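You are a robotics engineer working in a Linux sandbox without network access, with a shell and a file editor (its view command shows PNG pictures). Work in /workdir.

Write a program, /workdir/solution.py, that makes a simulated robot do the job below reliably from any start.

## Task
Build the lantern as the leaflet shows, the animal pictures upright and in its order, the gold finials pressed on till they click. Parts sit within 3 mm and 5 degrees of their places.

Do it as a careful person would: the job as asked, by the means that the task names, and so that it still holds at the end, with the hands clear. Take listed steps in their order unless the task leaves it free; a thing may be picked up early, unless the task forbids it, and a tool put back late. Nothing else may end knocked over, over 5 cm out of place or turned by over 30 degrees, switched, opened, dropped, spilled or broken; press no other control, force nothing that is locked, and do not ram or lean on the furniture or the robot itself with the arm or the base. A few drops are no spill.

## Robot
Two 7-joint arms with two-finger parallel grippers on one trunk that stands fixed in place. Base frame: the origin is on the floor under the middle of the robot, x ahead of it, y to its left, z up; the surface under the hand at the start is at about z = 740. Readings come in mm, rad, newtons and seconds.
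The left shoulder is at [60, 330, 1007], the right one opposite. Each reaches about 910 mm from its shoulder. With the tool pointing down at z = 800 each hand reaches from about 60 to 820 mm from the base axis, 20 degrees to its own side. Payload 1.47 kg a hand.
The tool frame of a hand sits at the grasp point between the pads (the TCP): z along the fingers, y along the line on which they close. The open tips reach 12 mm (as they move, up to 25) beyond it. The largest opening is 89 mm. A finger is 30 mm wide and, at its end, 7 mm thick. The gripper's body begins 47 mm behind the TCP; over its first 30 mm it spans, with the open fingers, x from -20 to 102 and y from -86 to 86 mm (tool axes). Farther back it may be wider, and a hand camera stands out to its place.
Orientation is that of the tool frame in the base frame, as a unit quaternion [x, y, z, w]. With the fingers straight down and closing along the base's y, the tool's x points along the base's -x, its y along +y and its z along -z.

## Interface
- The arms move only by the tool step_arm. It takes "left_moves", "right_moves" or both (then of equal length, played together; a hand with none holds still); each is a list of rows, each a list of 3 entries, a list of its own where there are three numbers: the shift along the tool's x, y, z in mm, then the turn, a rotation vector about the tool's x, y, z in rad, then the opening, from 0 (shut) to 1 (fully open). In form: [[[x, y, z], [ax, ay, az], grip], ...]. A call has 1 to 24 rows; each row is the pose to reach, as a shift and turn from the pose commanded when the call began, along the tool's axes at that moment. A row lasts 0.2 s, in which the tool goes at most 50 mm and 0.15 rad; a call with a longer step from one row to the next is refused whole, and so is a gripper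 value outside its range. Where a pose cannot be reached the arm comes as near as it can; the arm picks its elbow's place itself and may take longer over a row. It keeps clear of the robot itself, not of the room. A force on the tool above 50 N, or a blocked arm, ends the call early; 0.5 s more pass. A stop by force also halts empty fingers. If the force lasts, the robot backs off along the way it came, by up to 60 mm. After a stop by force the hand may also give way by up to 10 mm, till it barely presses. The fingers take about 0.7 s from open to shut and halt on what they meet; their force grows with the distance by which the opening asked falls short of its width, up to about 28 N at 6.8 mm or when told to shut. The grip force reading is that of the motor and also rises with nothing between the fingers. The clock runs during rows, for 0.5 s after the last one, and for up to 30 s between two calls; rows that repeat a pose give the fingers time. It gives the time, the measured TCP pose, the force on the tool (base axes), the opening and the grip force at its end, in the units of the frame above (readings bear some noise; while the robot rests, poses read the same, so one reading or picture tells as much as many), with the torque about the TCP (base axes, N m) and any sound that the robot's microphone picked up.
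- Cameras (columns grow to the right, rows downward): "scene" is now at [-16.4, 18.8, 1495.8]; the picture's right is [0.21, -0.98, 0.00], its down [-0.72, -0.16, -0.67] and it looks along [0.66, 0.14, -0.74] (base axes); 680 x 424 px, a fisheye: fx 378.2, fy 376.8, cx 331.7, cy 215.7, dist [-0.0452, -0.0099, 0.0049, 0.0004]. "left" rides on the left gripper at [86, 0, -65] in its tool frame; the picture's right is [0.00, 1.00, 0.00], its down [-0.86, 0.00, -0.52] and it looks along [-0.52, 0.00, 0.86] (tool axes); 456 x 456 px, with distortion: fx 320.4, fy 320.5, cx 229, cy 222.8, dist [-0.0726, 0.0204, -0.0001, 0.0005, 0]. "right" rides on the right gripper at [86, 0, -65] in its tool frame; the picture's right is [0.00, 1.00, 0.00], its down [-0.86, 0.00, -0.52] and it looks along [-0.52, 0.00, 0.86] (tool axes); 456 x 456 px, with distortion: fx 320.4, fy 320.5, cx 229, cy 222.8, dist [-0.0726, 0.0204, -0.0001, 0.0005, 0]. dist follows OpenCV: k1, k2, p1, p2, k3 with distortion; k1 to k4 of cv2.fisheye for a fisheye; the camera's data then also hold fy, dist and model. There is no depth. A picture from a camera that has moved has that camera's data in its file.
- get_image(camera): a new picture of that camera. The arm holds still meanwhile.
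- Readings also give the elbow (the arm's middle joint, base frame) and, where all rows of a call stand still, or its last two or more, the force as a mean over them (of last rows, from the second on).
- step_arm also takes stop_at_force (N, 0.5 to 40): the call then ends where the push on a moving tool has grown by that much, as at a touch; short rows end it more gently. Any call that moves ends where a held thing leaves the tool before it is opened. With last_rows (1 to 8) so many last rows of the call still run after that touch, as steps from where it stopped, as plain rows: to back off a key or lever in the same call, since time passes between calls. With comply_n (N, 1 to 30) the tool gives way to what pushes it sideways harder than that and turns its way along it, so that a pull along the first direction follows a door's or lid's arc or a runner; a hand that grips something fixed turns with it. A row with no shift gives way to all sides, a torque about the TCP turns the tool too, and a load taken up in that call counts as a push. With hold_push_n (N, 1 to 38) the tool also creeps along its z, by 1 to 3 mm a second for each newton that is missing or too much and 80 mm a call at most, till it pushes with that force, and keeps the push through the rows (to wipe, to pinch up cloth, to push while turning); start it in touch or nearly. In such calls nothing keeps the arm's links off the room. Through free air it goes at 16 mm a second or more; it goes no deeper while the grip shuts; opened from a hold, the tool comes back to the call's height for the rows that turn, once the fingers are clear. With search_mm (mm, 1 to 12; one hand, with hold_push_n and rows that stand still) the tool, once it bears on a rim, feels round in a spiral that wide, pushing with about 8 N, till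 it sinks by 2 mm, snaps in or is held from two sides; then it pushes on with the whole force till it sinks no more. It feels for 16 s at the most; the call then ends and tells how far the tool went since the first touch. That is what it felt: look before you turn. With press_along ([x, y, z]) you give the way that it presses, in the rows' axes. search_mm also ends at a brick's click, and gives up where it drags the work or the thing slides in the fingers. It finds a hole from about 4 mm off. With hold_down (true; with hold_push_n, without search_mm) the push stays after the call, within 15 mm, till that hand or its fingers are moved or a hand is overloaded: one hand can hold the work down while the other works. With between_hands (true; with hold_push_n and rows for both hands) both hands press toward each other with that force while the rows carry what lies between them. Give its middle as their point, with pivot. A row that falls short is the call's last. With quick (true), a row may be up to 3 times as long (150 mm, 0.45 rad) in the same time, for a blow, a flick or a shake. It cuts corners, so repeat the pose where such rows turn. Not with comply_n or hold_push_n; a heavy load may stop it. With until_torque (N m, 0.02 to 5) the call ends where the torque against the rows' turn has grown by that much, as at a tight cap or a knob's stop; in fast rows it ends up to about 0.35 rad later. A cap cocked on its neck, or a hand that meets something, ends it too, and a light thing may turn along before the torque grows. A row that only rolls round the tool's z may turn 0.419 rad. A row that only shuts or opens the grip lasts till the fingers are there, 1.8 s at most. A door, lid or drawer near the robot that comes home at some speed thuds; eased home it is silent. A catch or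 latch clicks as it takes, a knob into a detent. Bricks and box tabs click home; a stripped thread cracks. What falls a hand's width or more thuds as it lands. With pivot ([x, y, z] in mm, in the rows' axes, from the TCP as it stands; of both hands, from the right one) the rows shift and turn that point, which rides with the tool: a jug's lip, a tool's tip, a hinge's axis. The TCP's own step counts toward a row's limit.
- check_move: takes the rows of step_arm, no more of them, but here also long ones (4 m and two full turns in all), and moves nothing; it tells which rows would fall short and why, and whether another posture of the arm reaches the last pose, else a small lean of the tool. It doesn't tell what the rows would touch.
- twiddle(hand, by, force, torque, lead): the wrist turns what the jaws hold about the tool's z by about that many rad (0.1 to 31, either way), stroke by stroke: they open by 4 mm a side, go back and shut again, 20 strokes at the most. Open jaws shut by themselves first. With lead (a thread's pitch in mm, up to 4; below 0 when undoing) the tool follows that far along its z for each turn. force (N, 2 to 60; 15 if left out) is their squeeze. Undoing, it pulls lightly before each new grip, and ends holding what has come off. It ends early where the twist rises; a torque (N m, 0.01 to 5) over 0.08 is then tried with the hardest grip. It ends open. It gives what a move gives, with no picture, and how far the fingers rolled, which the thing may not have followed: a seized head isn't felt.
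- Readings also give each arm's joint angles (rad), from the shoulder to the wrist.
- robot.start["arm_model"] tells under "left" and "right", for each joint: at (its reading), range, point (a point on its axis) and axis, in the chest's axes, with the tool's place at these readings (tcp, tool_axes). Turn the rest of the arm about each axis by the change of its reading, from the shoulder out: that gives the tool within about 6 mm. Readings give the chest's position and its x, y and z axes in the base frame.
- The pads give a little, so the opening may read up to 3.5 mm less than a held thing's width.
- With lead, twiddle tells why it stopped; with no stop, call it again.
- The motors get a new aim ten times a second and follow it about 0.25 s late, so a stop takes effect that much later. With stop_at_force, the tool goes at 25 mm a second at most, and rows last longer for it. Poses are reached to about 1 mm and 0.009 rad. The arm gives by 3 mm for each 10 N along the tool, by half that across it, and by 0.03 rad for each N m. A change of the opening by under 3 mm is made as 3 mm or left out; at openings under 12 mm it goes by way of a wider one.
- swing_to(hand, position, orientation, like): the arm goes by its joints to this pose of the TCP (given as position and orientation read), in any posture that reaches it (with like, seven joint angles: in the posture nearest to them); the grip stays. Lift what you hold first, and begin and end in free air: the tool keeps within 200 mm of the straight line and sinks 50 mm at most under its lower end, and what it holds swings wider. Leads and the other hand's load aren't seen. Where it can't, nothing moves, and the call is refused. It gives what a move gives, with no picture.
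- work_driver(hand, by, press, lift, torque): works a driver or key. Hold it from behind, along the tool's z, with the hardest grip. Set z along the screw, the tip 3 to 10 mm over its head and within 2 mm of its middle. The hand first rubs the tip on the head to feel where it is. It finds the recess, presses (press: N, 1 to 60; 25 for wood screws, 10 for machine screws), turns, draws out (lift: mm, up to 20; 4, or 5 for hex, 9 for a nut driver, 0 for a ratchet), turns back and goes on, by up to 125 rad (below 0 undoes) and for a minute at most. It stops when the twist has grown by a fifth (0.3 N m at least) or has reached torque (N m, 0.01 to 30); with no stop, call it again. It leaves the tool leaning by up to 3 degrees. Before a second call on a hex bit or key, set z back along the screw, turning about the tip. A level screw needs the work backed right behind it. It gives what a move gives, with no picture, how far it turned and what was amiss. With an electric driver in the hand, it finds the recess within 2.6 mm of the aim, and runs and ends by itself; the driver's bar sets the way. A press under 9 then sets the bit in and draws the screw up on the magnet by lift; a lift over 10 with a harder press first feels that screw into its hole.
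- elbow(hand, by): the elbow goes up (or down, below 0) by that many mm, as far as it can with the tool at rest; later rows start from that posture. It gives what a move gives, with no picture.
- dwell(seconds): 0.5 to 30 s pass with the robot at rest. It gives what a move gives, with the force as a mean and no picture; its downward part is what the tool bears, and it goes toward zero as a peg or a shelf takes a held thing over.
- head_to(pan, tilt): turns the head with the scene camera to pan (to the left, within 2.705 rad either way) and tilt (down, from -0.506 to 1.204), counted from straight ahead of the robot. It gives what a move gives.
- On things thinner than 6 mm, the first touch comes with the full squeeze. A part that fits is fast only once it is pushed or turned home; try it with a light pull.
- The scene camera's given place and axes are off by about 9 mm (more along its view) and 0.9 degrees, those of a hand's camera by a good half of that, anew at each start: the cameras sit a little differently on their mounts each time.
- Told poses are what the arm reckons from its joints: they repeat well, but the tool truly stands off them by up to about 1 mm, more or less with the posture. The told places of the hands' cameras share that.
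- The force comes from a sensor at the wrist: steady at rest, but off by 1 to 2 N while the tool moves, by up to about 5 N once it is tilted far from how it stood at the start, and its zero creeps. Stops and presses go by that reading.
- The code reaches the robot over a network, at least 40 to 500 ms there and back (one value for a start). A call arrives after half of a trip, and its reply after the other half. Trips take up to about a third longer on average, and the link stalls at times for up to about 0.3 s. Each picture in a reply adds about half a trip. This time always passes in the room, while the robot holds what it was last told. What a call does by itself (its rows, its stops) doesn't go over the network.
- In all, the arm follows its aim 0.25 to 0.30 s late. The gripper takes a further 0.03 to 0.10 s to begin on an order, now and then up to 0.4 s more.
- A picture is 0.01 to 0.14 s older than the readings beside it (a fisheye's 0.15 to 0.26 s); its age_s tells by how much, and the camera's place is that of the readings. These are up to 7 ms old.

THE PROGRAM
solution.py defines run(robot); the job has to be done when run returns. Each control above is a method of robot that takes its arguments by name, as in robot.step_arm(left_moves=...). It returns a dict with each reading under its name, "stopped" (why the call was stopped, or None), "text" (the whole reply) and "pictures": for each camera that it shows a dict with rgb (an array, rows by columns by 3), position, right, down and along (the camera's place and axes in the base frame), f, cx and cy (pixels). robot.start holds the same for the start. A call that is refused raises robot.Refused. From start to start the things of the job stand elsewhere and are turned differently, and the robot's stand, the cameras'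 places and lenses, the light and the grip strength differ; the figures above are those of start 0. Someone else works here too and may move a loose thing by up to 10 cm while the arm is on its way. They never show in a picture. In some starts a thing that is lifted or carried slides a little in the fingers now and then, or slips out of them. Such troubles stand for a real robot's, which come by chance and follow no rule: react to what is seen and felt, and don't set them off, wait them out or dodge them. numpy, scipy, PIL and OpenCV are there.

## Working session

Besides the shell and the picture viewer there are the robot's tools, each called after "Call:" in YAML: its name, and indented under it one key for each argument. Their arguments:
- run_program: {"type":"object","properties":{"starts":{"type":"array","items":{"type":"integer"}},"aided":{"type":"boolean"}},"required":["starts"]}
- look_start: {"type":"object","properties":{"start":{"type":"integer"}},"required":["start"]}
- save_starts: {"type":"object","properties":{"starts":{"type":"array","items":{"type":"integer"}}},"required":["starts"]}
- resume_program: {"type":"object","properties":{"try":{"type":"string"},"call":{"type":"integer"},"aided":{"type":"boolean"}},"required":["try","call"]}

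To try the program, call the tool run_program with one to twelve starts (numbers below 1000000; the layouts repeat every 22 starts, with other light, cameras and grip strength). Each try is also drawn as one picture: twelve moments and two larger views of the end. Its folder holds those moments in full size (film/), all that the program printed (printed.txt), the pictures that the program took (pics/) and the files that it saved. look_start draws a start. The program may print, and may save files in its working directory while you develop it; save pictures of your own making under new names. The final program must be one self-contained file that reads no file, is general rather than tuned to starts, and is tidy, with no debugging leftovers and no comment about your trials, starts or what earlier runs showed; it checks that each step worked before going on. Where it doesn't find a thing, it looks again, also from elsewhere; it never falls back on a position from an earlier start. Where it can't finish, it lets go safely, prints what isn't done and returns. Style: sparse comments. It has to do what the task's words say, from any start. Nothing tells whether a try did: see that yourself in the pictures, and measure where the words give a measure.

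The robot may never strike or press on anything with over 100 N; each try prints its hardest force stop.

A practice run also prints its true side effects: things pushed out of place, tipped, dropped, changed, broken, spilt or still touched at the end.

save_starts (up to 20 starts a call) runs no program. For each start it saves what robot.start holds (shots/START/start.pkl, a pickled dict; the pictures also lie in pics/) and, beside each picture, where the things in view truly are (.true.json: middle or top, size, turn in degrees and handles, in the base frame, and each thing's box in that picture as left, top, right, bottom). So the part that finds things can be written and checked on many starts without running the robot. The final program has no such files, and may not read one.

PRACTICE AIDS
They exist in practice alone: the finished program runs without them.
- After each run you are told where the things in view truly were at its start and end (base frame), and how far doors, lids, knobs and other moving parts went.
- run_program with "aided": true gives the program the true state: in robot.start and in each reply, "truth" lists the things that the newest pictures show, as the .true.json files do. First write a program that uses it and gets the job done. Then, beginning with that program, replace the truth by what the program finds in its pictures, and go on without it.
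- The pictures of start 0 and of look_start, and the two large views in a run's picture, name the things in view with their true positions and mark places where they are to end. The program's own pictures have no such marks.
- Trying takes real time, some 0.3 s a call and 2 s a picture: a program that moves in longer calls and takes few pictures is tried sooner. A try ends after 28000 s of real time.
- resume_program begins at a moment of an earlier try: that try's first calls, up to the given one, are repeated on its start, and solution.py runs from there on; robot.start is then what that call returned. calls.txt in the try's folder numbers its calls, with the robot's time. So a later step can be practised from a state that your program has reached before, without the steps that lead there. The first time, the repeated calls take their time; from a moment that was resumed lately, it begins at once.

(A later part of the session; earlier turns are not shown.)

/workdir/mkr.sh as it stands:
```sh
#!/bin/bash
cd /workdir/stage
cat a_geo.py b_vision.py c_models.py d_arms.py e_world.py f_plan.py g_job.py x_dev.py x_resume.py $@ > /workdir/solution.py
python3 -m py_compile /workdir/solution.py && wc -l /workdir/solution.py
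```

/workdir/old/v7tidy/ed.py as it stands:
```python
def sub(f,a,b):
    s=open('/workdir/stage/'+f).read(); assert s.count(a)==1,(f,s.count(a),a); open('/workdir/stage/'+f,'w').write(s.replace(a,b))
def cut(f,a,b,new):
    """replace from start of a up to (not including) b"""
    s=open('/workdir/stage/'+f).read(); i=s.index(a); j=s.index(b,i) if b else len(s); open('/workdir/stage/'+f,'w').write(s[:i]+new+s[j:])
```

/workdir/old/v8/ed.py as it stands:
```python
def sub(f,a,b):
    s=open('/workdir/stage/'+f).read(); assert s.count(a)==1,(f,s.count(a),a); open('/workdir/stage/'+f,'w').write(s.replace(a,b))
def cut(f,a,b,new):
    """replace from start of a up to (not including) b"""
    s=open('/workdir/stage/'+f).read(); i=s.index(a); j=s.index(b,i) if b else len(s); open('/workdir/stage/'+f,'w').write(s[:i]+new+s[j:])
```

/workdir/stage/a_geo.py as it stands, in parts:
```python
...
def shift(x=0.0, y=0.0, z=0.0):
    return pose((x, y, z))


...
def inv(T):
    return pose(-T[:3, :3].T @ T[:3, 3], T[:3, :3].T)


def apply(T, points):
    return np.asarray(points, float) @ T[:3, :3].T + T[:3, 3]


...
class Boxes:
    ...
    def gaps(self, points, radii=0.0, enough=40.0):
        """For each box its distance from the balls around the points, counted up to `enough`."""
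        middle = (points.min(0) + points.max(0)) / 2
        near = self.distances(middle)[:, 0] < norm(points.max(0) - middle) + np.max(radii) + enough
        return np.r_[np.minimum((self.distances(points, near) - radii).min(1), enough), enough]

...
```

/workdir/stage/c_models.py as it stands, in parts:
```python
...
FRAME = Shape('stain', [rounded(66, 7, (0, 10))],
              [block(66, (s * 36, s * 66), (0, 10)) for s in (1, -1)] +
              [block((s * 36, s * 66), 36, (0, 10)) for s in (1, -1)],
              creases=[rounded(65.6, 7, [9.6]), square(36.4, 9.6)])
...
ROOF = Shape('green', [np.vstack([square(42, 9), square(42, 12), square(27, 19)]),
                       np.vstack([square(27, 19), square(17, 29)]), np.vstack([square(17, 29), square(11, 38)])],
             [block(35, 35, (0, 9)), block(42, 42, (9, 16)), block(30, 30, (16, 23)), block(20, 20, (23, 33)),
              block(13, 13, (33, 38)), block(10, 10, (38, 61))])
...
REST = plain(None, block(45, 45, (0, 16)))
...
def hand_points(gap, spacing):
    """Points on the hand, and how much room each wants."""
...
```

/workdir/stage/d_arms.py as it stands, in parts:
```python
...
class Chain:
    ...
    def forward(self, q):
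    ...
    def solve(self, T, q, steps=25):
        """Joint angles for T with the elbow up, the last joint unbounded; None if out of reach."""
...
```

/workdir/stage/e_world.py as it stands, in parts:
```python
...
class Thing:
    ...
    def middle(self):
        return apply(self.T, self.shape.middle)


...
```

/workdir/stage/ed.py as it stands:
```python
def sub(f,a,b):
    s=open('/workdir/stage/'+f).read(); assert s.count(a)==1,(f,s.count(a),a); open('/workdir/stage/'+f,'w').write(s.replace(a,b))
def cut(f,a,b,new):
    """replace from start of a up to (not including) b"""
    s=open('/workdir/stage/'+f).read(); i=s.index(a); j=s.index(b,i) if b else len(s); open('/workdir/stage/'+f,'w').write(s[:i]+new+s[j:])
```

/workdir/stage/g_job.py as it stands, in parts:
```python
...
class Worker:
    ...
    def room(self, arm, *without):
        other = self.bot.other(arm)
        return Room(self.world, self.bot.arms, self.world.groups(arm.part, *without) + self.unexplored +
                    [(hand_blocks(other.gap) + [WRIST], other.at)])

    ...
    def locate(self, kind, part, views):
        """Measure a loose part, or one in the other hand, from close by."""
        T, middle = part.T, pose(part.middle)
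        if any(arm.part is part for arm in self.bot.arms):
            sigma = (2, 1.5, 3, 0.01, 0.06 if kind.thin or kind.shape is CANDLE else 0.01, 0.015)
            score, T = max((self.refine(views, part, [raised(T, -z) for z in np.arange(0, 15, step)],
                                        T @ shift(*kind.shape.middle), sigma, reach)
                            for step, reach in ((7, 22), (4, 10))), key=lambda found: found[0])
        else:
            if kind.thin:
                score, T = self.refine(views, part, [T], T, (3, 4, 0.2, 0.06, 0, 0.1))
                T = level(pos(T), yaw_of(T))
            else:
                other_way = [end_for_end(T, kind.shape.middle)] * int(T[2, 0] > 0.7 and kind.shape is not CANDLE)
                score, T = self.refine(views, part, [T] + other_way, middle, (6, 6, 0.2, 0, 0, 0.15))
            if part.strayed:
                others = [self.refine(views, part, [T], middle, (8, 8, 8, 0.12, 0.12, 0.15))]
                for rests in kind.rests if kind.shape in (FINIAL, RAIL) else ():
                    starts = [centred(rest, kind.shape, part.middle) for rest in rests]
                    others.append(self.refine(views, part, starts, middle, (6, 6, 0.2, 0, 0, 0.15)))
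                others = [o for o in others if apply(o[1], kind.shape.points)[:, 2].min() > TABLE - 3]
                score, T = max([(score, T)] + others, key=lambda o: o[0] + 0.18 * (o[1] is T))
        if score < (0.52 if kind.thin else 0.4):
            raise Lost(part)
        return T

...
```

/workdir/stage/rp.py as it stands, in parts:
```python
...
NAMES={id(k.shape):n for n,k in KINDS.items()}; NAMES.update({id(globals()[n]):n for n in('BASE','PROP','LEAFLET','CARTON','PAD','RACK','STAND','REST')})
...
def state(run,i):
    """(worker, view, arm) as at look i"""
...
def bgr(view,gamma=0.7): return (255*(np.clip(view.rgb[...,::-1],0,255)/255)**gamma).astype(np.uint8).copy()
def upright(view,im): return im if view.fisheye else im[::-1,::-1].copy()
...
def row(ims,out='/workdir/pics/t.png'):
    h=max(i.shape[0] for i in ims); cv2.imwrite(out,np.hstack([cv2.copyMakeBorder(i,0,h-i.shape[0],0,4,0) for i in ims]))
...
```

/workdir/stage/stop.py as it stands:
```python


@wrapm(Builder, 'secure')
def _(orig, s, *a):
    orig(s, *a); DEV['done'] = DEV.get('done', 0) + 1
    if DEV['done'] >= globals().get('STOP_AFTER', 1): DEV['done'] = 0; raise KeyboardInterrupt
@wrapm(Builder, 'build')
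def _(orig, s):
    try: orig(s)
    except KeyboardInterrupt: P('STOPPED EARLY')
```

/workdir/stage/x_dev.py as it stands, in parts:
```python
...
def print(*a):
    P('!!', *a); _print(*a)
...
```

View /workdir/pics/t.png

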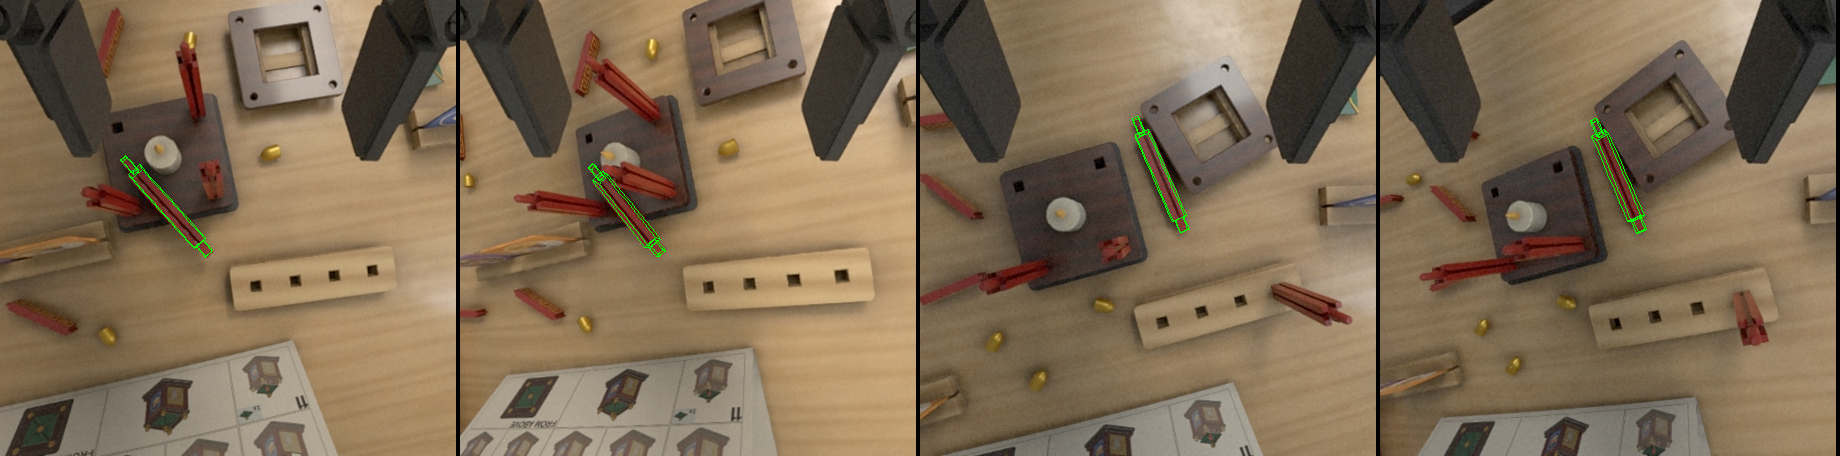

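```bash
cd /workdir/stage && cat > e1.py <<'EOF'
from ed import *
sub('g_job.py','''                score, T = max([(score, T)] + others, key=lambda o: o[0] + 0.18 * (o[1] is T))
''','''                at_rest = any(abs(T[2, 3] - rests[0][2, 3]) < 0.8 for rests in kind.rests)
                score, T = max([(score, T)] + others, key=lambda o: o[0] + 0.18 * (at_rest and o[1] is T))
''')
EOF
PYTHONPATH=. python3 e1.py; grep -n "astray" -B12 -A16 ../runs/052_start8816/log.txt | grep -v "swing\|step_" | cut -c1-150 | head -24
```

```text
439- FIT refine rail 0.90 142 moved [-0.3  0.2 -0. ] deg [ 0.   0.  -0.3] 
445-!! rail: the fingers missed it
446-PLAN rail [ 849. -191.] -> [541. 152.] ['r2:7.4', 'r2:0.0'] 0s call 387 real 1398
448- look 63 right call 390
449- FIT refine rail 0.00 0 moved [0. 0. 0.] deg [0. 0. 0.] 
450- FIT refine rail 0.11 16 moved [-0.1 -0.2 -0. ] deg [ 0.   0.  -0.1] 
451:!! rail: it went astray
454- look 64 right call 394
456- look 65 right call 397
457- find rail [('0.40', 902, -166)]
458- find rail []
459-!! rail: no grip reaches it
461- look 66 right call 400
463- look 67 right call 403
464- find rail [('0.27', 901, -166)]
465- find rail [('0.06', 893, -162)]
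466-!! rail: no grip reaches it
467-!! rail: no grip reaches it
```

```bash
cd /workdir/stage && python3 emb2.py 052_start8815:50 052_start8816:63 052_start8803:31 052_start8812:32 && cd .. && ./mkr.sh stop.py
```

```text
052_start8815:50 resume at call 286
052_start8816:63 resume at call 389
052_start8803:31 resume at call 156
052_start8812:32 resume at call 174
2127 /workdir/solution.py
```

Call:
resume_program:
  try: "052_start8816"
  call: 389

```text
start 8816: the program ran to its end; ended at 1059 s after 164 calls; force stops 0; side effects: none; picture: runs/054_start8816/film.png
truly, at the start (base frame, mm): electric candle middle [571.0, -233.0, 778.0], turned 98.0 degrees; grooved post middle [715.0, 305.0, 828.0], turned -104.0 degrees; grooved post middle [703.0, 257.0, 828.0], turned -104.0 degrees; grooved post middle [690.0, 208.0, 828.0], turned -104.0 degrees; grooved post middle [678.0, 160.0, 828.0], turned -104.0 degrees; rabbit pane middle [642.0, 587.0, 794.0], turned -87.0 degrees; fret rail middle [397.0, -97.0, 751.0], turned 23.0 degrees; dog pane middle [647.0, 467.0, 794.0], turned -87.0 degrees; fret rail middle [522.0, -62.0, 751.0], turned -117.0 degrees; cat pane middle [643.0, -169.0, 794.0], turned -82.0 degrees; fret rail middle [389.0, 162.0, 751.0], turned -69.0 degrees; bear pane middle [660.0, -288.0, 794.0], turned -82.0 degrees; fret rail middle [850.0, -191.0, 751.0], turned 82.0 degrees; top frame middle [512.0, 310.0, 761.0], turned -67.0 degrees; lantern roof middle [459.0, 620.0, 770.0], turned -48.0 degrees; gold finial middle [439.0, -370.0, 749.0], turned 133.0 degrees
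truly, at the end (base frame, mm): electric candle middle [540.0, 99.0, 788.0], turned -22.0 degrees; grooved post middle [488.0, 48.0, 830.0], turned 180.0 degrees; grooved post middle [488.0, 152.0, 830.0], turned -180.0 degrees; grooved post middle [592.0, 48.0, 830.0], turned 180.0 degrees; grooved post middle [592.0, 152.0, 830.0], turned -180.0 degrees; rabbit pane middle [488.0, 100.0, 816.0], turned -90.0 degrees; fret rail middle [592.0, 99.0, 875.0], turned -91.0 degrees; dog pane middle [540.0, 48.0, 816.0], turned 0.0 degrees; fret rail middle [488.0, 99.0, 875.0], turned 90.0 degrees; cat pane middle [592.0, 99.0, 816.0], turned -91.0 degrees; fret rail middle [540.0, 47.0, 875.0], turned 0.0 degrees; fret rail middle [541.0, 152.0, 875.0], turned 0.0 degrees; top frame middle [512.0, 310.0, 761.0], turned -67.0 degrees; lantern roof middle [459.0, 620.0, 770.0], turned -48.0 degrees; gold finial middle [439.0, -370.0, 749.0], turned 133.0 degrees; gold finial middle [596.0, -24.0, 749.0], turned 12.0 degrees
rail: it went astray
rail: no grip reaches it
rail: no grip reaches it
rail: no grip reaches it
rail: no grip reaches it
rail: it went astray
rail: no grip reaches it
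rail: no grip reaches it
rail: no grip reaches it
rail: no grip reaches it
rail: no grip reaches it
not built in: 1 x frame, 4 x finial, 1 x roof
```

Call:
resume_program:
  try: "052_start8803"
  call: 156

```text
start 8803: the program ran to its end; ended at 445 s after 57 calls; force stops 0; side effects: none; picture: runs/055_start8803/film.png
truly, at the start (base frame, mm): electric candle middle [311.0, -202.0, 778.0], turned -8.0 degrees; grooved post middle [698.0, 324.0, 828.0], turned -90.0 degrees; grooved post middle [697.0, 274.0, 828.0], turned -90.0 degrees; grooved post middle [697.0, 224.0, 828.0], turned -90.0 degrees; grooved post middle [697.0, 174.0, 828.0], turned -90.0 degrees; rabbit pane middle [651.0, 586.0, 794.0], turned -103.0 degrees; fret rail middle [374.0, -22.0, 751.0], turned 80.0 degrees; dog pane middle [624.0, 469.0, 794.0], turned -103.0 degrees; fret rail middle [418.0, -210.0, 751.0], turned -98.0 degrees; cat pane middle [724.0, -166.0, 794.0], turned -86.0 degrees; fret rail middle [473.0, -47.0, 751.0], turned 38.0 degrees; bear pane middle [731.0, -286.0, 794.0], turned -86.0 degrees; fret rail middle [588.0, -76.0, 751.0], turned -84.0 degrees; top frame middle [477.0, 298.0, 761.0], turned -75.0 degrees; lantern roof middle [457.0, 465.0, 770.0], turned 166.0 degrees; gold finial middle [661.0, 109.0, 749.0], turned -121.0 degrees
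truly, at the end (base frame, mm): electric candle middle [540.0, 100.0, 788.0], turned 24.0 degrees; grooved post middle [698.0, 324.0, 828.0], turned -90.0 degrees; grooved post middle [488.0, 152.0, 830.0], turned 0.0 degrees; grooved post middle [592.0, 48.0, 830.0], turned -180.0 degrees; grooved post middle [592.0, 152.0, 830.0], turned -180.0 degrees; rabbit pane middle [651.0, 586.0, 794.0], turned -103.0 degrees; fret rail middle [374.0, -22.0, 751.0], turned 80.0 degrees; dog pane middle [624.0, 469.0, 794.0], turned -103.0 degrees; fret rail middle [418.0, -210.0, 751.0], turned -98.0 degrees; cat pane middle [724.0, -166.0, 794.0], turned -86.0 degrees; fret rail middle [473.0, -47.0, 751.0], turned 38.0 degrees; bear pane middle [731.0, -286.0, 794.0], turned -86.0 degrees; fret rail middle [588.0, -76.0, 751.0], turned -84.0 degrees; top frame middle [477.0, 298.0, 761.0], turned -75.0 degrees; lantern roof middle [457.0, 465.0, 770.0], turned 166.0 degrees; gold finial middle [661.0, 109.0, 749.0], turned -121.0 degrees
post: no grip reaches it
post: no grip reaches it
not built in: 1 x post, 1 x rabbit, 1 x dog, 1 x cat, 1 x bear, 4 x rail, 1 x frame, 4 x finial, 1 x roof
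```

Call:
resume_program:
  try: "052_start8812"
  call: 174

```text
start 8812: the program ran to its end; ended at 696 s after 179 calls; force stops 0; side effects: none; picture: runs/056_start8812/film.png
truly, at the start (base frame, mm): electric candle middle [533.0, -188.0, 778.0], turned -28.0 degrees; grooved post middle [731.0, 378.0, 828.0], turned -95.0 degrees; grooved post middle [727.0, 328.0, 828.0], turned -95.0 degrees; grooved post middle [723.0, 278.0, 828.0], turned -95.0 degrees; grooved post middle [719.0, 228.0, 828.0], turned -95.0 degrees; rabbit pane middle [567.0, 656.0, 794.0], turned -92.0 degrees; fret rail middle [366.0, 103.0, 751.0], turned -27.0 degrees; dog pane middle [562.0, 536.0, 794.0], turned -92.0 degrees; fret rail middle [700.0, -232.0, 751.0], turned 82.0 degrees; cat pane middle [622.0, -1.0, 794.0], turned -89.0 degrees; fret rail middle [379.0, -196.0, 751.0], turned -2.0 degrees; bear pane middle [623.0, -121.0, 794.0], turned -89.0 degrees; fret rail middle [705.0, -54.0, 751.0], turned -125.0 degrees; top frame middle [433.0, 329.0, 761.0], turned -92.0 degrees; lantern roof middle [464.0, 496.0, 770.0], turned -87.0 degrees; gold finial middle [469.0, -179.0, 749.0], turned -6.0 degrees
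truly, at the end (base frame, mm): electric candle middle [540.0, 150.0, 788.0], turned 179.0 degrees; grooved post middle [488.0, 98.0, 830.0], turned -90.0 degrees; grooved post middle [488.0, 202.0, 830.0], turned -180.0 degrees; grooved post middle [592.0, 98.0, 830.0], turned 180.0 degrees; grooved post middle [592.0, 202.0, 830.0], turned -180.0 degrees; rabbit pane middle [567.0, 656.0, 794.0], turned -92.0 degrees; fret rail middle [366.0, 103.0, 751.0], turned -27.0 degrees; dog pane middle [562.0, 536.0, 794.0], turned -92.0 degrees; fret rail middle [700.0, -232.0, 751.0], turned 82.0 degrees; cat pane middle [622.0, -1.0, 794.0], turned -89.0 degrees; fret rail middle [370.0, -171.0, 746.0], turned -17.0 degrees; bear pane middle [623.0, -121.0, 794.0], turned -89.0 degrees; fret rail middle [705.0, -54.0, 751.0], turned -125.0 degrees; top frame middle [446.0, 361.0, 761.0], turned -102.0 degrees; lantern roof middle [464.0, 496.0, 770.0], turned -87.0 degrees; gold finial middle [479.0, -183.0, 749.0], turned -93.0 degrees
post: the left arm was stopped: stopped in row 1 (left hand): the arm was blocked (hand on something outside); the commanded pose is now the measured one
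post: it went astray
post: the left arm fell 6 mm short
skipped a view: the right arm fell 32 mm short
post: it had to be fetched out to get a better grip
not built in: 1 x rabbit, 1 x dog, 1 x cat, 1 x bear, 4 x rail, 1 x frame, 4 x finial, 1 x roof
```

Call:
resume_program:
  try: "052_start8815"
  call: 286

```text
start 8815: the program ran to its end; ended at 716 s after 57 calls; force stops 0; side effects: none; picture: runs/057_start8815/film.png
truly, at the start (base frame, mm): electric candle middle [649.0, -290.0, 778.0], turned -116.0 degrees; grooved post middle [730.0, 309.0, 828.0], turned -92.0 degrees; grooved post middle [729.0, 259.0, 828.0], turned -92.0 degrees; grooved post middle [727.0, 209.0, 828.0], turned -92.0 degrees; grooved post middle [726.0, 159.0, 828.0], turned -92.0 degrees; rabbit pane middle [677.0, 559.0, 794.0], turned -83.0 degrees; fret rail middle [787.0, -174.0, 751.0], turned -86.0 degrees; dog pane middle [691.0, 439.0, 794.0], turned -83.0 degrees; fret rail middle [523.0, -125.0, 751.0], turned -115.0 degrees; cat pane middle [727.0, -128.0, 794.0], turned -89.0 degrees; fret rail middle [426.0, 50.0, 751.0], turned -135.0 degrees; bear pane middle [729.0, -248.0, 794.0], turned -89.0 degrees; fret rail middle [584.0, -211.0, 751.0], turned -90.0 degrees; top frame middle [469.0, 276.0, 761.0], turned -87.0 degrees; lantern roof middle [563.0, 433.0, 770.0], turned -103.0 degrees; gold finial middle [620.0, -346.0, 749.0], turned -161.0 degrees
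truly, at the end (base frame, mm): electric candle middle [589.0, 100.0, 788.0], turned -149.0 degrees; grooved post middle [538.0, 152.0, 830.0], turned -180.0 degrees; grooved post middle [642.0, 48.0, 830.0], turned 180.0 degrees; grooved post middle [642.0, 152.0, 830.0], turned 180.0 degrees; grooved post middle [538.0, 48.0, 830.0], turned 0.0 degrees; rabbit pane middle [538.0, 100.0, 816.0], turned -90.0 degrees; fret rail middle [787.0, -174.0, 751.0], turned -86.0 degrees; dog pane middle [591.0, 47.0, 816.0], turned 0.0 degrees; fret rail middle [523.0, -125.0, 751.0], turned -115.0 degrees; cat pane middle [642.0, 100.0, 816.0], turned -90.0 degrees; fret rail middle [426.0, 50.0, 751.0], turned -135.0 degrees; bear pane middle [591.0, 152.0, 816.0], turned -180.0 degrees; fret rail middle [584.0, -211.0, 751.0], turned -90.0 degrees; top frame middle [469.0, 276.0, 761.0], turned -87.0 degrees; lantern roof middle [563.0, 433.0, 770.0], turned -103.0 degrees; gold finial middle [569.0, 253.0, 749.0], turned 37.0 degrees
bear: it does not go in
not built in: 4 x rail, 1 x frame, 4 x finial, 1 x roof
```

```bash
cd /workdir; cut -c1-200 runs/056_start8812/log.txt | head -110
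```

```text
RESTORE 052_start8812:32 0.0
   175 swing l 0  t322 [ 475.8  458.8 1082.8] F [-0.2  0.4  0.2] g 88.8  
   176 swing l 0  t324 [ 259.7  540.2 1100. ] F [-0.3  0.1  0. ] g 88.8  
 look 0 scene call 178
   179 swing l 0  t327 [ 373.6  580.7 1089.6] F [-0.1  0.2  0.2] g 88.8  
   180 step_ l 1  t328 [ 373.3  581.  1089.7] F [-0.4  0.3  0.3] g 88.8  
 look 1 left call 182
   183 swing l 0  t331 [ 627.7  560.  1088.7] F [0.  0.2 0.2] g 88.8  
 look 2 left call 185
   186 swing l 0  t334 [ 664.   252.9 1089.8] F [-0.2  0.2  0.3] g 88.8  
 look 3 left call 188
   189 swing l 0  t338 [ 506.3  234.5 1127. ] F [-0.3  0.4  0.2] g 88.8  
   190 swing l 0  t340 [ 365.7  237.8 1090.1] F [-0.5  0.3  0.2] g 88.8  
 look 4 left call 192
   193 swing l 0  t343 [ 357.3  407.9 1091.5] F [-0.3  0.3  0.1] g 88.8  
   194 swing l 0  t345 [ 260.1  540.3 1099.6] F [-0.1  0.1  0. ] g 88.8  
   195 swing r 0  t347 [ 389.  -224.6 1090.4] F [-0.3  0.2 -0.4] g 49.1  
   196 step_ r 1  t348 [ 389.  -224.9 1090.5] F [-0.2 -0.1 -0.4] g 88.8  
 look 5 right call 198
   199 swing r 0  t352 [ 635.8 -183.5 1089.4] F [-0.2  0.1 -0.3] g 88.8  
 look 6 right call 201
 find post []
 find post []
 find post [('0.12', 562, 116)]
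 find post [('0.43', 667, 179)]
 find post [('0.39', 535, 102)]
!! stand up post [598.7 139.7 776.9]
   202 step_ l 1  t384 [ 259.9  540.4 1099.5] F [0.1 0.3 0.2] g 31.9  
   203 swing r 0  t386 [ 399.6 -329.9 1099.6] F [-0.2  0.4 -0.7] g 88.8  
   204 swing l 0  t388 [ 552.9  440.9 1075.2] F [-0.2  0.4  0.3] g 31.9  
   205 swing l 0  t390 [671.3 133.3 880.3] F [ 0.1  0.2 -0.8] g 31.9  
 look 7 left call 207
   208 swing l 0  t392 [650.3 173.3 935.3] F [0.  0.4 0. ] g 31.9  
   209 step_ l 2  t393 [649.8 172.9 874.8] F [0.1 0.4 0.4] g 31.9  
 look 8 left call 211
 FIT refine post 0.67 230 moved [2.8 0.3 0. ] deg [ 1.4 -0.2 -0. ] 
 FIT refine post 0.68 230 moved [ 0.4 -0.1  0. ] deg [ 0. -0. -0.] 
 FIT refine post 0.71 260 moved [0.4 0.6 1.2] deg [-0.3  0.3 -6.3] 
 FIT refine post 0.70 279 moved [-0.3 -0.2  0.2] deg [0.1 0.5 0.4] 
   212 step_ l 2  t396 [653.5 173.4 864.6] F [-0.1  0.3  0. ] g 31.9  
   213 step_ l 13 5 t400 [652.8 172.5 800.3] F [-0.2  0.3  0. ] g 31.9  
   214 step_ l 1  t401 [652.9 172.8 800.6] F [0.  0.4 0.3] g 18.5  
   215 step_ l 8  t403 [653.1 172.1 875.5] F [-0.3  0.2 -0.2] g 18.1  
   216 step_ l 4  t406 [ 614.6  182.1 1004.7] F [ 0.1  0.4 -0.9] g 18.1  
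   217 swing l 0  t407 [ 455.5   31.8 1041.6] F [ 0.   0.3 -0.5] g 18.1  
 REFUSED swing_to it found no way there; nothing moved
   219 step_ l 10  t410 [ 399.8   21.6 1067.3] F [ 0.1  0.1 -0.4] g 18.1  
   220 step_ l 4  t411 [400.5  21.5 938.2] F [ 0.   0.1 -0.3] g 18.1  
   221 step_ r 1  t412 [ 400.2 -329.9 1100.4] F [-0.3  0.3 -0.5] g 31.9  
   222 swing r 0  t414 [ 399.7    1.9 1177. ] F [-0.4  0.3 -0.8] g 31.9  
   223 step_ r 2  t415 [ 400.3    0.7 1118.5] F [-0.5  0.1 -0.1] g 31.9  
 look 9 right call 225
 FIT refine post 1.00 124 moved [ 0.8 -2.4 -1.6] deg [-0.5  1.  -0.1] 
 FIT refine post 0.93 147 moved [ 0.  -0.2  0. ] deg [-0.  0.  0.] 
 FIT refine post 1.00 124 moved [ 0.8 -2.4 -1.6] deg [-0.5  1.  -0.1] 
 FIT refine post 0.93 146 moved [ 0.  -0.2  0. ] deg [-0.  0.  0.] 
   226 step_ r 3  t418 [ 401.4   -1.8 1102.8] F [-0.4  0.7 -0.5] g 31.9  
   227 step_ r 13 5 t422 [ 401.1   -1.5 1041.4] F [-0.3  0.1 -0.6] g 31.9  
   228 step_ r 1  t423 [ 401.2   -1.5 1041.6] F [-1.1 -0.1 -0.2] g 18.1  
   229 step_ l 1  t424 [400.7  21.3 938.3] F [0.  0.1 0. ] g 32.3  
   230 step_ l 8  t426 [401.1  67.7 912.3] F [ 0.1  0.2 -0.1] g 32.3 stopped in row 8 (left hand): the arm was blocked; the commanded pose is now the measured one 
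   231 step_ l 1  t427 [399.9  72.3 911. ] F [0.2 0.2 0. ] g 32.3 stopped in row 1 (left hand): the arm was blocked (hand on something outside); the commanded pose is now the measured one 
!! post: the left arm was stopped: stopped in row 1 (left hand): the arm was blocked (hand on something outside); the commanded pose is now the measured one
PLAN post [401.  -0.] -> [488.  97.] ['l0:0.0', 'l0:0.0'] 0s call 231 real 127
   232 step_ r 4  t429 [ 402.1   -2.  1171.1] F [ 0.1  0.4 -1. ] g 18.1  stops so far: 2
   233 swing r 0  t430 [ 399.9 -330.2 1099.6] F [-0.4  0.1 -0.5] g 18.1  stops so far: 2
   234 step_ l 5  t433 [ 399.7   73.  1112. ] F [0.1 0.3 0. ] g 32.3  stops so far: 2
   235 swing l 0  t435 [ 293.1   11.9 1160.5] F [ 0.1  0.2 -0.4] g 32.3  stops so far: 2
   236 swing l 0  t436 [ 275.7   36.1 1194.2] F [-0.1  0.2 -0.3] g 32.3  stops so far: 2
   237 swing l 0  t438 [ 314.2   84.  1318.1] F [ 0.2  0.4 -0.2] g 32.3  stops so far: 2
   238 step_ l 6  t440 [ 400.1    0.7 1117.2] F [0.  0.6 0. ] g 32.3  stops so far: 2
 look 10 left call 240
 FIT refine post 0.00 0 moved [0. 0. 0.] deg [0. 0. 0.] 
 FIT refine post 0.23 41 moved [-0.   0.4 -0. ] deg [ 0.   0.  -0.1] 
!! post: it went astray
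   241 swing l 0  t444 [ 372.2   28.3 1059.7] F [0.2 0.4 0.5] g 32.3  stops so far: 2
   242 step_ l 1  t446 [ 372.2   28.3 1059.7] F [0.  0.3 0.2] g 88.8  stops so far: 2
 look 11 left call 244
   245 swing l 0  t449 [ 447.9  107.1 1040.2] F [ 0.1  0.5 -0.2] g 88.8  stops so far: 2
 look 12 left call 247
 find post []
 find post []
 find post []
 find post []
 find post []
   248 swing l 0  t457 [ 432.6  352.5 1067.9] F [-0.7  0.7  0. ] g 88.8  stops so far: 2
   249 swing l 0  t459 [ 259.9  540.4 1099.8] F [0.  0.6 0.1] g 88.8  stops so far: 2
 look 13 scene call 251
   252 swing l 0  t462 [ 372.9  581.2 1090. ] F [-0.4  0.3  0.4] g 88.8  stops so far: 2
 look 14 left call 254
   255 swing l 0  t465 [ 627.6  561.1 1090.1] F [-0.4  0.3  0.4] g 88.8  stops so far: 2
 look 15 left call 257
   258 swing l 0  t468 [ 664.2  249.5 1090.2] F [0.1 0.3 0.3] g 88.8  stops so far: 2
 look 16 left call 260
   261 swing l 0  t471 [ 505.5  234.1 1126.7] F [-0.1  0.7 -0.1] g 88.8  stops so far: 2
   262 swing l 0  t473 [ 365.4  237.4 1089.8] F [0.  0.5 0. ] g 88.8  stops so far: 2
 look 17 left call 264
   265 swing l 0  t476 [ 356.7  408.3 1091.4] F [-0.1  0.1  0.2] g 88.8  stops so far: 2
   266 swing l 0  t478 [ 260.1  539.4 1100. ] F [-0.1  0.3 -0.2] g 88.8  stops so far: 2
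   267 swing r 0  t480 [ 388.6 -225.6 1090. ] F [-0.4 -0.2 -0.6] g 18.1  stops so far: 2
   268 step_ r 1  t481 [ 388.6 -225.5 1090.1] F [-0.3  0.1 -0.3] g 88.8  heard: thud | stops so far: 2
 look 18 right call 270
   271 swing r 0  t485 [ 635.8 -184.  1090.4] F [-0.5  0.  -0.4] g 88.8  stops so far: 2
 look 19 right call 273
 find post [('0.21', 596, -490)]
 find post [('0.25', 589, -485)]
 find post [('0.34', 456, -143)]
 find post []
 find post []
!! stand up post [ 439.1 -220.2  749. ]
```

```bash
cd /workdir && cut -c1-170 runs/054_start8816/log.txt | grep -v "swing\|look" | head -90
```

```text
RESTORE 052_start8816:63 0.0
PLAN rail [ 849. -191.] -> [541. 152.] ['r1:6.3', 'r1:0.0'] 0s call 389 real 0
   391 step_ r 1  t737 [ 840.9 -193.7  849.5] F [-0.3  0.   0.6] g 29.9  
 FIT refine rail 0.00 0 moved [0. 0. 0.] deg [0. 0. 0.] 
 FIT refine rail 0.24 38 moved [-0.3 -0.1 -0. ] deg [ 0.   0.  -0.2] 
!! rail: it went astray
   395 step_ r 1  t743 [ 810.  -198.3 1060.3] F [-0.5  0.   0.7] g 88.7  
 find rail [('0.42', 902, -167)]
 find rail [('0.06', 890, -162)]
 find rail [('0.11', 897, -160)]
 find rail [('0.10', 896, -160)]
!! rail: no grip reaches it
   401 step_ r 1  t756 [ 791.3  -90.3 1040.8] F [-0.8  0.   0.3] g 0.0  
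   403 step_ r 5  t760 [ 893.9 -168.3  830. ] F [-0.4  0.   0.8] g 0.0  
   404 step_ r 21 3 t765 [ 894.4 -168.2  789. ] F [-0.5 -0.1  1.3] g 0.0 STOP 
   405 step_ r 19 20 t770 [ 810.8 -201.4  784.5] F [-0.3 -0.2  0.6] g 0.0  
   406 step_ r 8  t772 [ 809.9 -201.5  833.5] F [-0.5  0.   0.8] g 0.0  
   409 step_ r 1  t777 [ 778.8 -207.1 1059.9] F [-0.7  0.   0.5] g 88.7  
 find rail [('0.14', 866, -178)]
 find rail [('0.22', 860, -177)]
 find rail []
 find rail []
!! stand up rail [ 870.5 -178.8  746. ]
!! rail: no grip reaches it
 find rail [('0.09', 867, -178)]
 find rail [('0.22', 860, -178)]
 find rail []
 find rail []
!! stand up rail [ 871.2 -179.2  746. ]
!! rail: no grip reaches it
!! stand up rail [ 871.2 -179.2  746. ]
!! rail: no grip reaches it
   421 step_ r 1  t799 [ 748.8  -92.7 1025.4] F [-0.7 -0.1  0.9] g 0.0  
   423 step_ r 2  t803 [ 868.6 -178.7  820.3] F [-0.4 -0.1  0.5] g 0.0  
   424 step_ r 20 3 t807 [ 868.4 -180.5  780.5] F [-0.6  0.1  1.3] g 0.0 STOP 
   425 step_ r 19 20 t812 [ 786.6 -212.8  780.7] F [0.  1.  5.3] g 0.0  
   426 step_ r 8  t814 [ 784.6 -215.5  825.7] F [-0.5 -0.1  0.4] g 0.0  
   427 step_ r 1  t815 [ 786.6 -212.6  831.5] F [-0.5  0.1  0.6] g 0.0  
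   429 step_ r 1  t820 [ 748.6 -219.9 1060.1] F [-0.5 -0.1  0.8] g 88.7  
 find rail [('0.14', 796, -206)]
 find rail [('0.26', 790, -208)]
 find rail []
 find rail []
!! stand up rail [ 800.7 -209.4  746. ]
   435 step_ r 1  t829 [ 730.9 -111.7 1040.3] F [-0.4 -0.2  0.5] g 36.4  
 FIT refine rail 0.97 262 moved [-0.5 -0.3 -0.1] deg [0.  0.3 0. ] 
 FIT refine rail 0.91 394 moved [-0.2  0.1 -0. ] deg [0.  0.1 0. ] 
 FIT refine rail 0.90 244 moved [ 0.5 -0.1 -1.8] deg [-0.7 -0.2  0.8] 
 FIT refine rail 0.93 446 moved [ 0.2  0.1 -0.2] deg [-0.4  0.2  0. ] 
 FIT refine rail 0.97 263 moved [-0.5 -0.3 -0.1] deg [ 0.  82.2  0. ] 
 FIT refine rail 0.91 395 moved [-0.2  0.1 -0. ] deg [0.  0.2 0. ] 
   443 step_ r 3  t842 [ 794.4 -252.4  834. ] F [-0.6  0.7  0.7] g 36.4  
   444 step_ r 13 5 t845 [ 793.8 -253.5  769.9] F [-0.2  0.5  0.6] g 36.4  
   445 step_ r 1  t846 [ 793.9 -253.6  770.2] F [-0.4  0.4  0.6] g 21.9  
   446 step_ r 8  t848 [ 793.8 -252.9  845.3] F [-0.4  0.6  0.5] g 0.0 stopped in row 8 (right hand): the held thing left the tool; the commanded pose is now the measured
!! rail: it went astray
   448 step_ r 1  t852 [ 759.9 -215.2 1060.1] F [-0.5  0.4  0.4] g 88.7  
 find rail [('0.18', 804, -210)]
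 find rail [('0.34', 798, -212)]
 find rail []
 find rail []
!! stand up rail [ 809.2 -211.3  746. ]
!! rail: no grip reaches it
!! stand up rail [ 809.2 -211.3  746. ]
!! rail: no grip reaches it
   454 step_ r 1  t866 [ 742.5 -107.4 1040.7] F [-0.5  0.   0.5] g 0.0  
   456 step_ r 20 3 t872 [ 813.7 -210.3  780. ] F [-0.2  0.2  1.2] g 0.0 STOP 
   457 step_ r 11 20 t874 [ 791.8 -253.4  780. ] F [0.9 1.9 4.9] g 0.0  
   458 step_ r 8  t877 [ 790.1 -255.3  825.6] F [-0.4  0.3  0.5] g 0.0  
   459 step_ r 1  t877 [ 792.5 -253.   830.1] F [-0.3  0.1  0.4] g 0.0  
   461 step_ r 1  t880 [ 746.7 -259.9 1060.4] F [-0.2  0.1  0.6] g 88.7  
 find rail [('0.18', 784, -248)]
 find rail [('0.39', 778, -252)]
 find rail []
 find rail []
!! stand up rail [ 788.8 -251.   746. ]
!! rail: no grip reaches it
   472 step_ l 1  t898 [ 367.9  524.2 1089.6] F [ 0.1  0.9 -0.3] g 88.7  
 find rail [('0.13', 785, -247)]
 find rail [('0.18', 780, -252)]
 find rail []
 find rail []
!! stand up rail [ 790.8 -251.   746. ]
!! rail: no grip reaches it
!! stand up rail [ 790.8 -251.   746. ]
!! rail: no grip reaches it
   494 step_ r 1  t939 [ 632.9 -239.9 1089.8] F [-0.5  0.   0.7] g 0.0  
   497 step_ r 20 3 t946 [ 796.  -250.6  779.8] F [-0.8  0.1  1.3] g 0.0 STOP 
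   498 step_ r 11 20 t949 [ 754.9 -276.7  780. ] F [1.4 1.3 5. ] g 0.0  
   499 step_ r 8  t951 [ 752.8 -278.4  825.6] F [-0.2  0.1  0.4] g 0.0  
```

```bash
cd /workdir/stage && cat > t43.py <<'EOF'
from rp import *
w,v,a=state('056_start8812',9)
arm=w.bot.arms[0]
T,j,ax=arm.chain.forward(arm.q); print(arm.q.round(2).tolist()); print(T.round(2).tolist()); print(j); print(apply(inv(T),j))
for d in (0,53,58):
    q=arm.chain.solve(T@shift(z=-d),arm.q); T2,j,ax=arm.chain.forward(q); print(d,j[3:].round().tolist(), w.room(arm).gaps(arm,q,*hand_points(32,6),60))
print([(NAMES[id(t.shape)],t.middle.round().tolist()) for t in w.world.things if t.shape in (FRAME,ROOF,REST)])
ims=[upright(v,bgr(v))]
for i in (0,13): w,v,a=state('056_start8812',i); ims.append(bgr(v))
row(ims)
EOF
python3 t43.py
```

```text
[0.08, 0.65, 0.09, 2.38, 1.78, 2.02, 0.13]
[[-0.0, 1.0, -0.0, 400.53], [-0.5, -0.0, -0.87, 20.82], [-0.87, -0.0, 0.5, 937.5], [0.0, 0.0, 0.0, 1.0]]
[[  60.   329.8 1007. ]
 [  60.   329.8 1007. ]
 [ 235.8  315.3 1241. ]
 [ 277.   307.4 1209.5]
 [ 391.8  272.3  879.5]
 [ 391.8  272.3  879.5]
 [ 401.   150.6  862.6]]
[[-213.  -342.2 -232. ]
 [-213.  -342.2 -232. ]
 [-409.3 -166.9 -103. ]
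 [-378.2 -125.5 -112. ]
 [ -75.4   -9.7 -246.8]
 [ -75.4   -9.7 -246.8]
 [   0.     0.  -149.8]]
0 [[276.0, 302.0, 1210.0], [392.0, 272.0, 879.0], [392.0, 272.0, 879.0], [401.0, 151.0, 863.0]] (array([41.9, 57. , 60. , 60. , 60. , 23.9, 56.8, 29.7, 60. , 60. , 60. , 36.8, 37.2, 57.5, 60. , 60. , 60. , 60. , 60. , 60. , 60. , 60. , 33.5, 60. , 43.3, 60. , 43.5,
       60. , 45.3, 54. , 60. , 60. , 60. , 60. , 60. , 60. , 60. , 60. , 58.5, 60. , 59. , 60. , 60. , 60. , 60. , 60. , 60. , 60. , 60. , 60. , 60. , 60. , 60. , 60. ,
       60. , 60. , 60. , 60. , 60. ]), np.float64(55.43506842371323))
53 [[295.0, 320.0, 1190.0], [396.0, 318.0, 853.0], [396.0, 318.0, 853.0], [401.0, 196.0, 836.0]] (array([18.6, 30.8, 60. , 60. , 60. , 60. , 60. , 23.9, 31.6, 30. , 48.8, 60. , 60. , 60. , 60. , 60. ,  7.2,  8.9, 23.2, 60. , 39.9, 48.6, 60. , 60. , 60. , 60. , 60. ,
       60. , 23. , 51.2, 42.4, 60. , 28.7, 21.1, 43.9, 17.3, 27.3, 60. , 60. , 60. , 60. , 60. , 60. , 60. , 60. , 60. , 60. , 23.2, 60. , 60. , 60. , 60. , 60. , 60. ,
       60. , 60. , 60. , 60. , 60. , 60. , 60. , 60. , 60. , 60. , 60. , 60. ]), np.float64(28.938020785383742))
58 [[296.0, 322.0, 1188.0], [396.0, 323.0, 851.0], [396.0, 323.0, 851.0], [401.0, 201.0, 834.0]] (array([16.9, 28.4, 60. , 60. , 60. , 60. , 60. , 60. , 23.9, 31.5, 29.6, 43.8, 60. , 60. , 60. , 60. , 60. ,  6.5,  8.9, 20.7, 60. , 38.1, 46.6, 60. , 60. , 60. , 60. ,
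       60. , 60. , 23. , 49.6, 43.7, 60. , 24.6, 20.1, 41.9, 14.9, 24.9, 60. , 60. , 60. , 60. , 60. , 60. , 60. , 60. , 60. , 60. , 20.7, 60. , 60. , 60. , 60. , 60. ,
       60. , 60. , 60. , 60. , 60. , 60. , 60. , 60. , 60. , 60. , 60. , 60. , 60. ]), np.float64(26.447189610807527))
[('frame', [433.0, 327.0, 761.0]), ('REST', [433.0, 327.0, 748.0]), ('roof', [465.0, 496.0, 764.0])]
```

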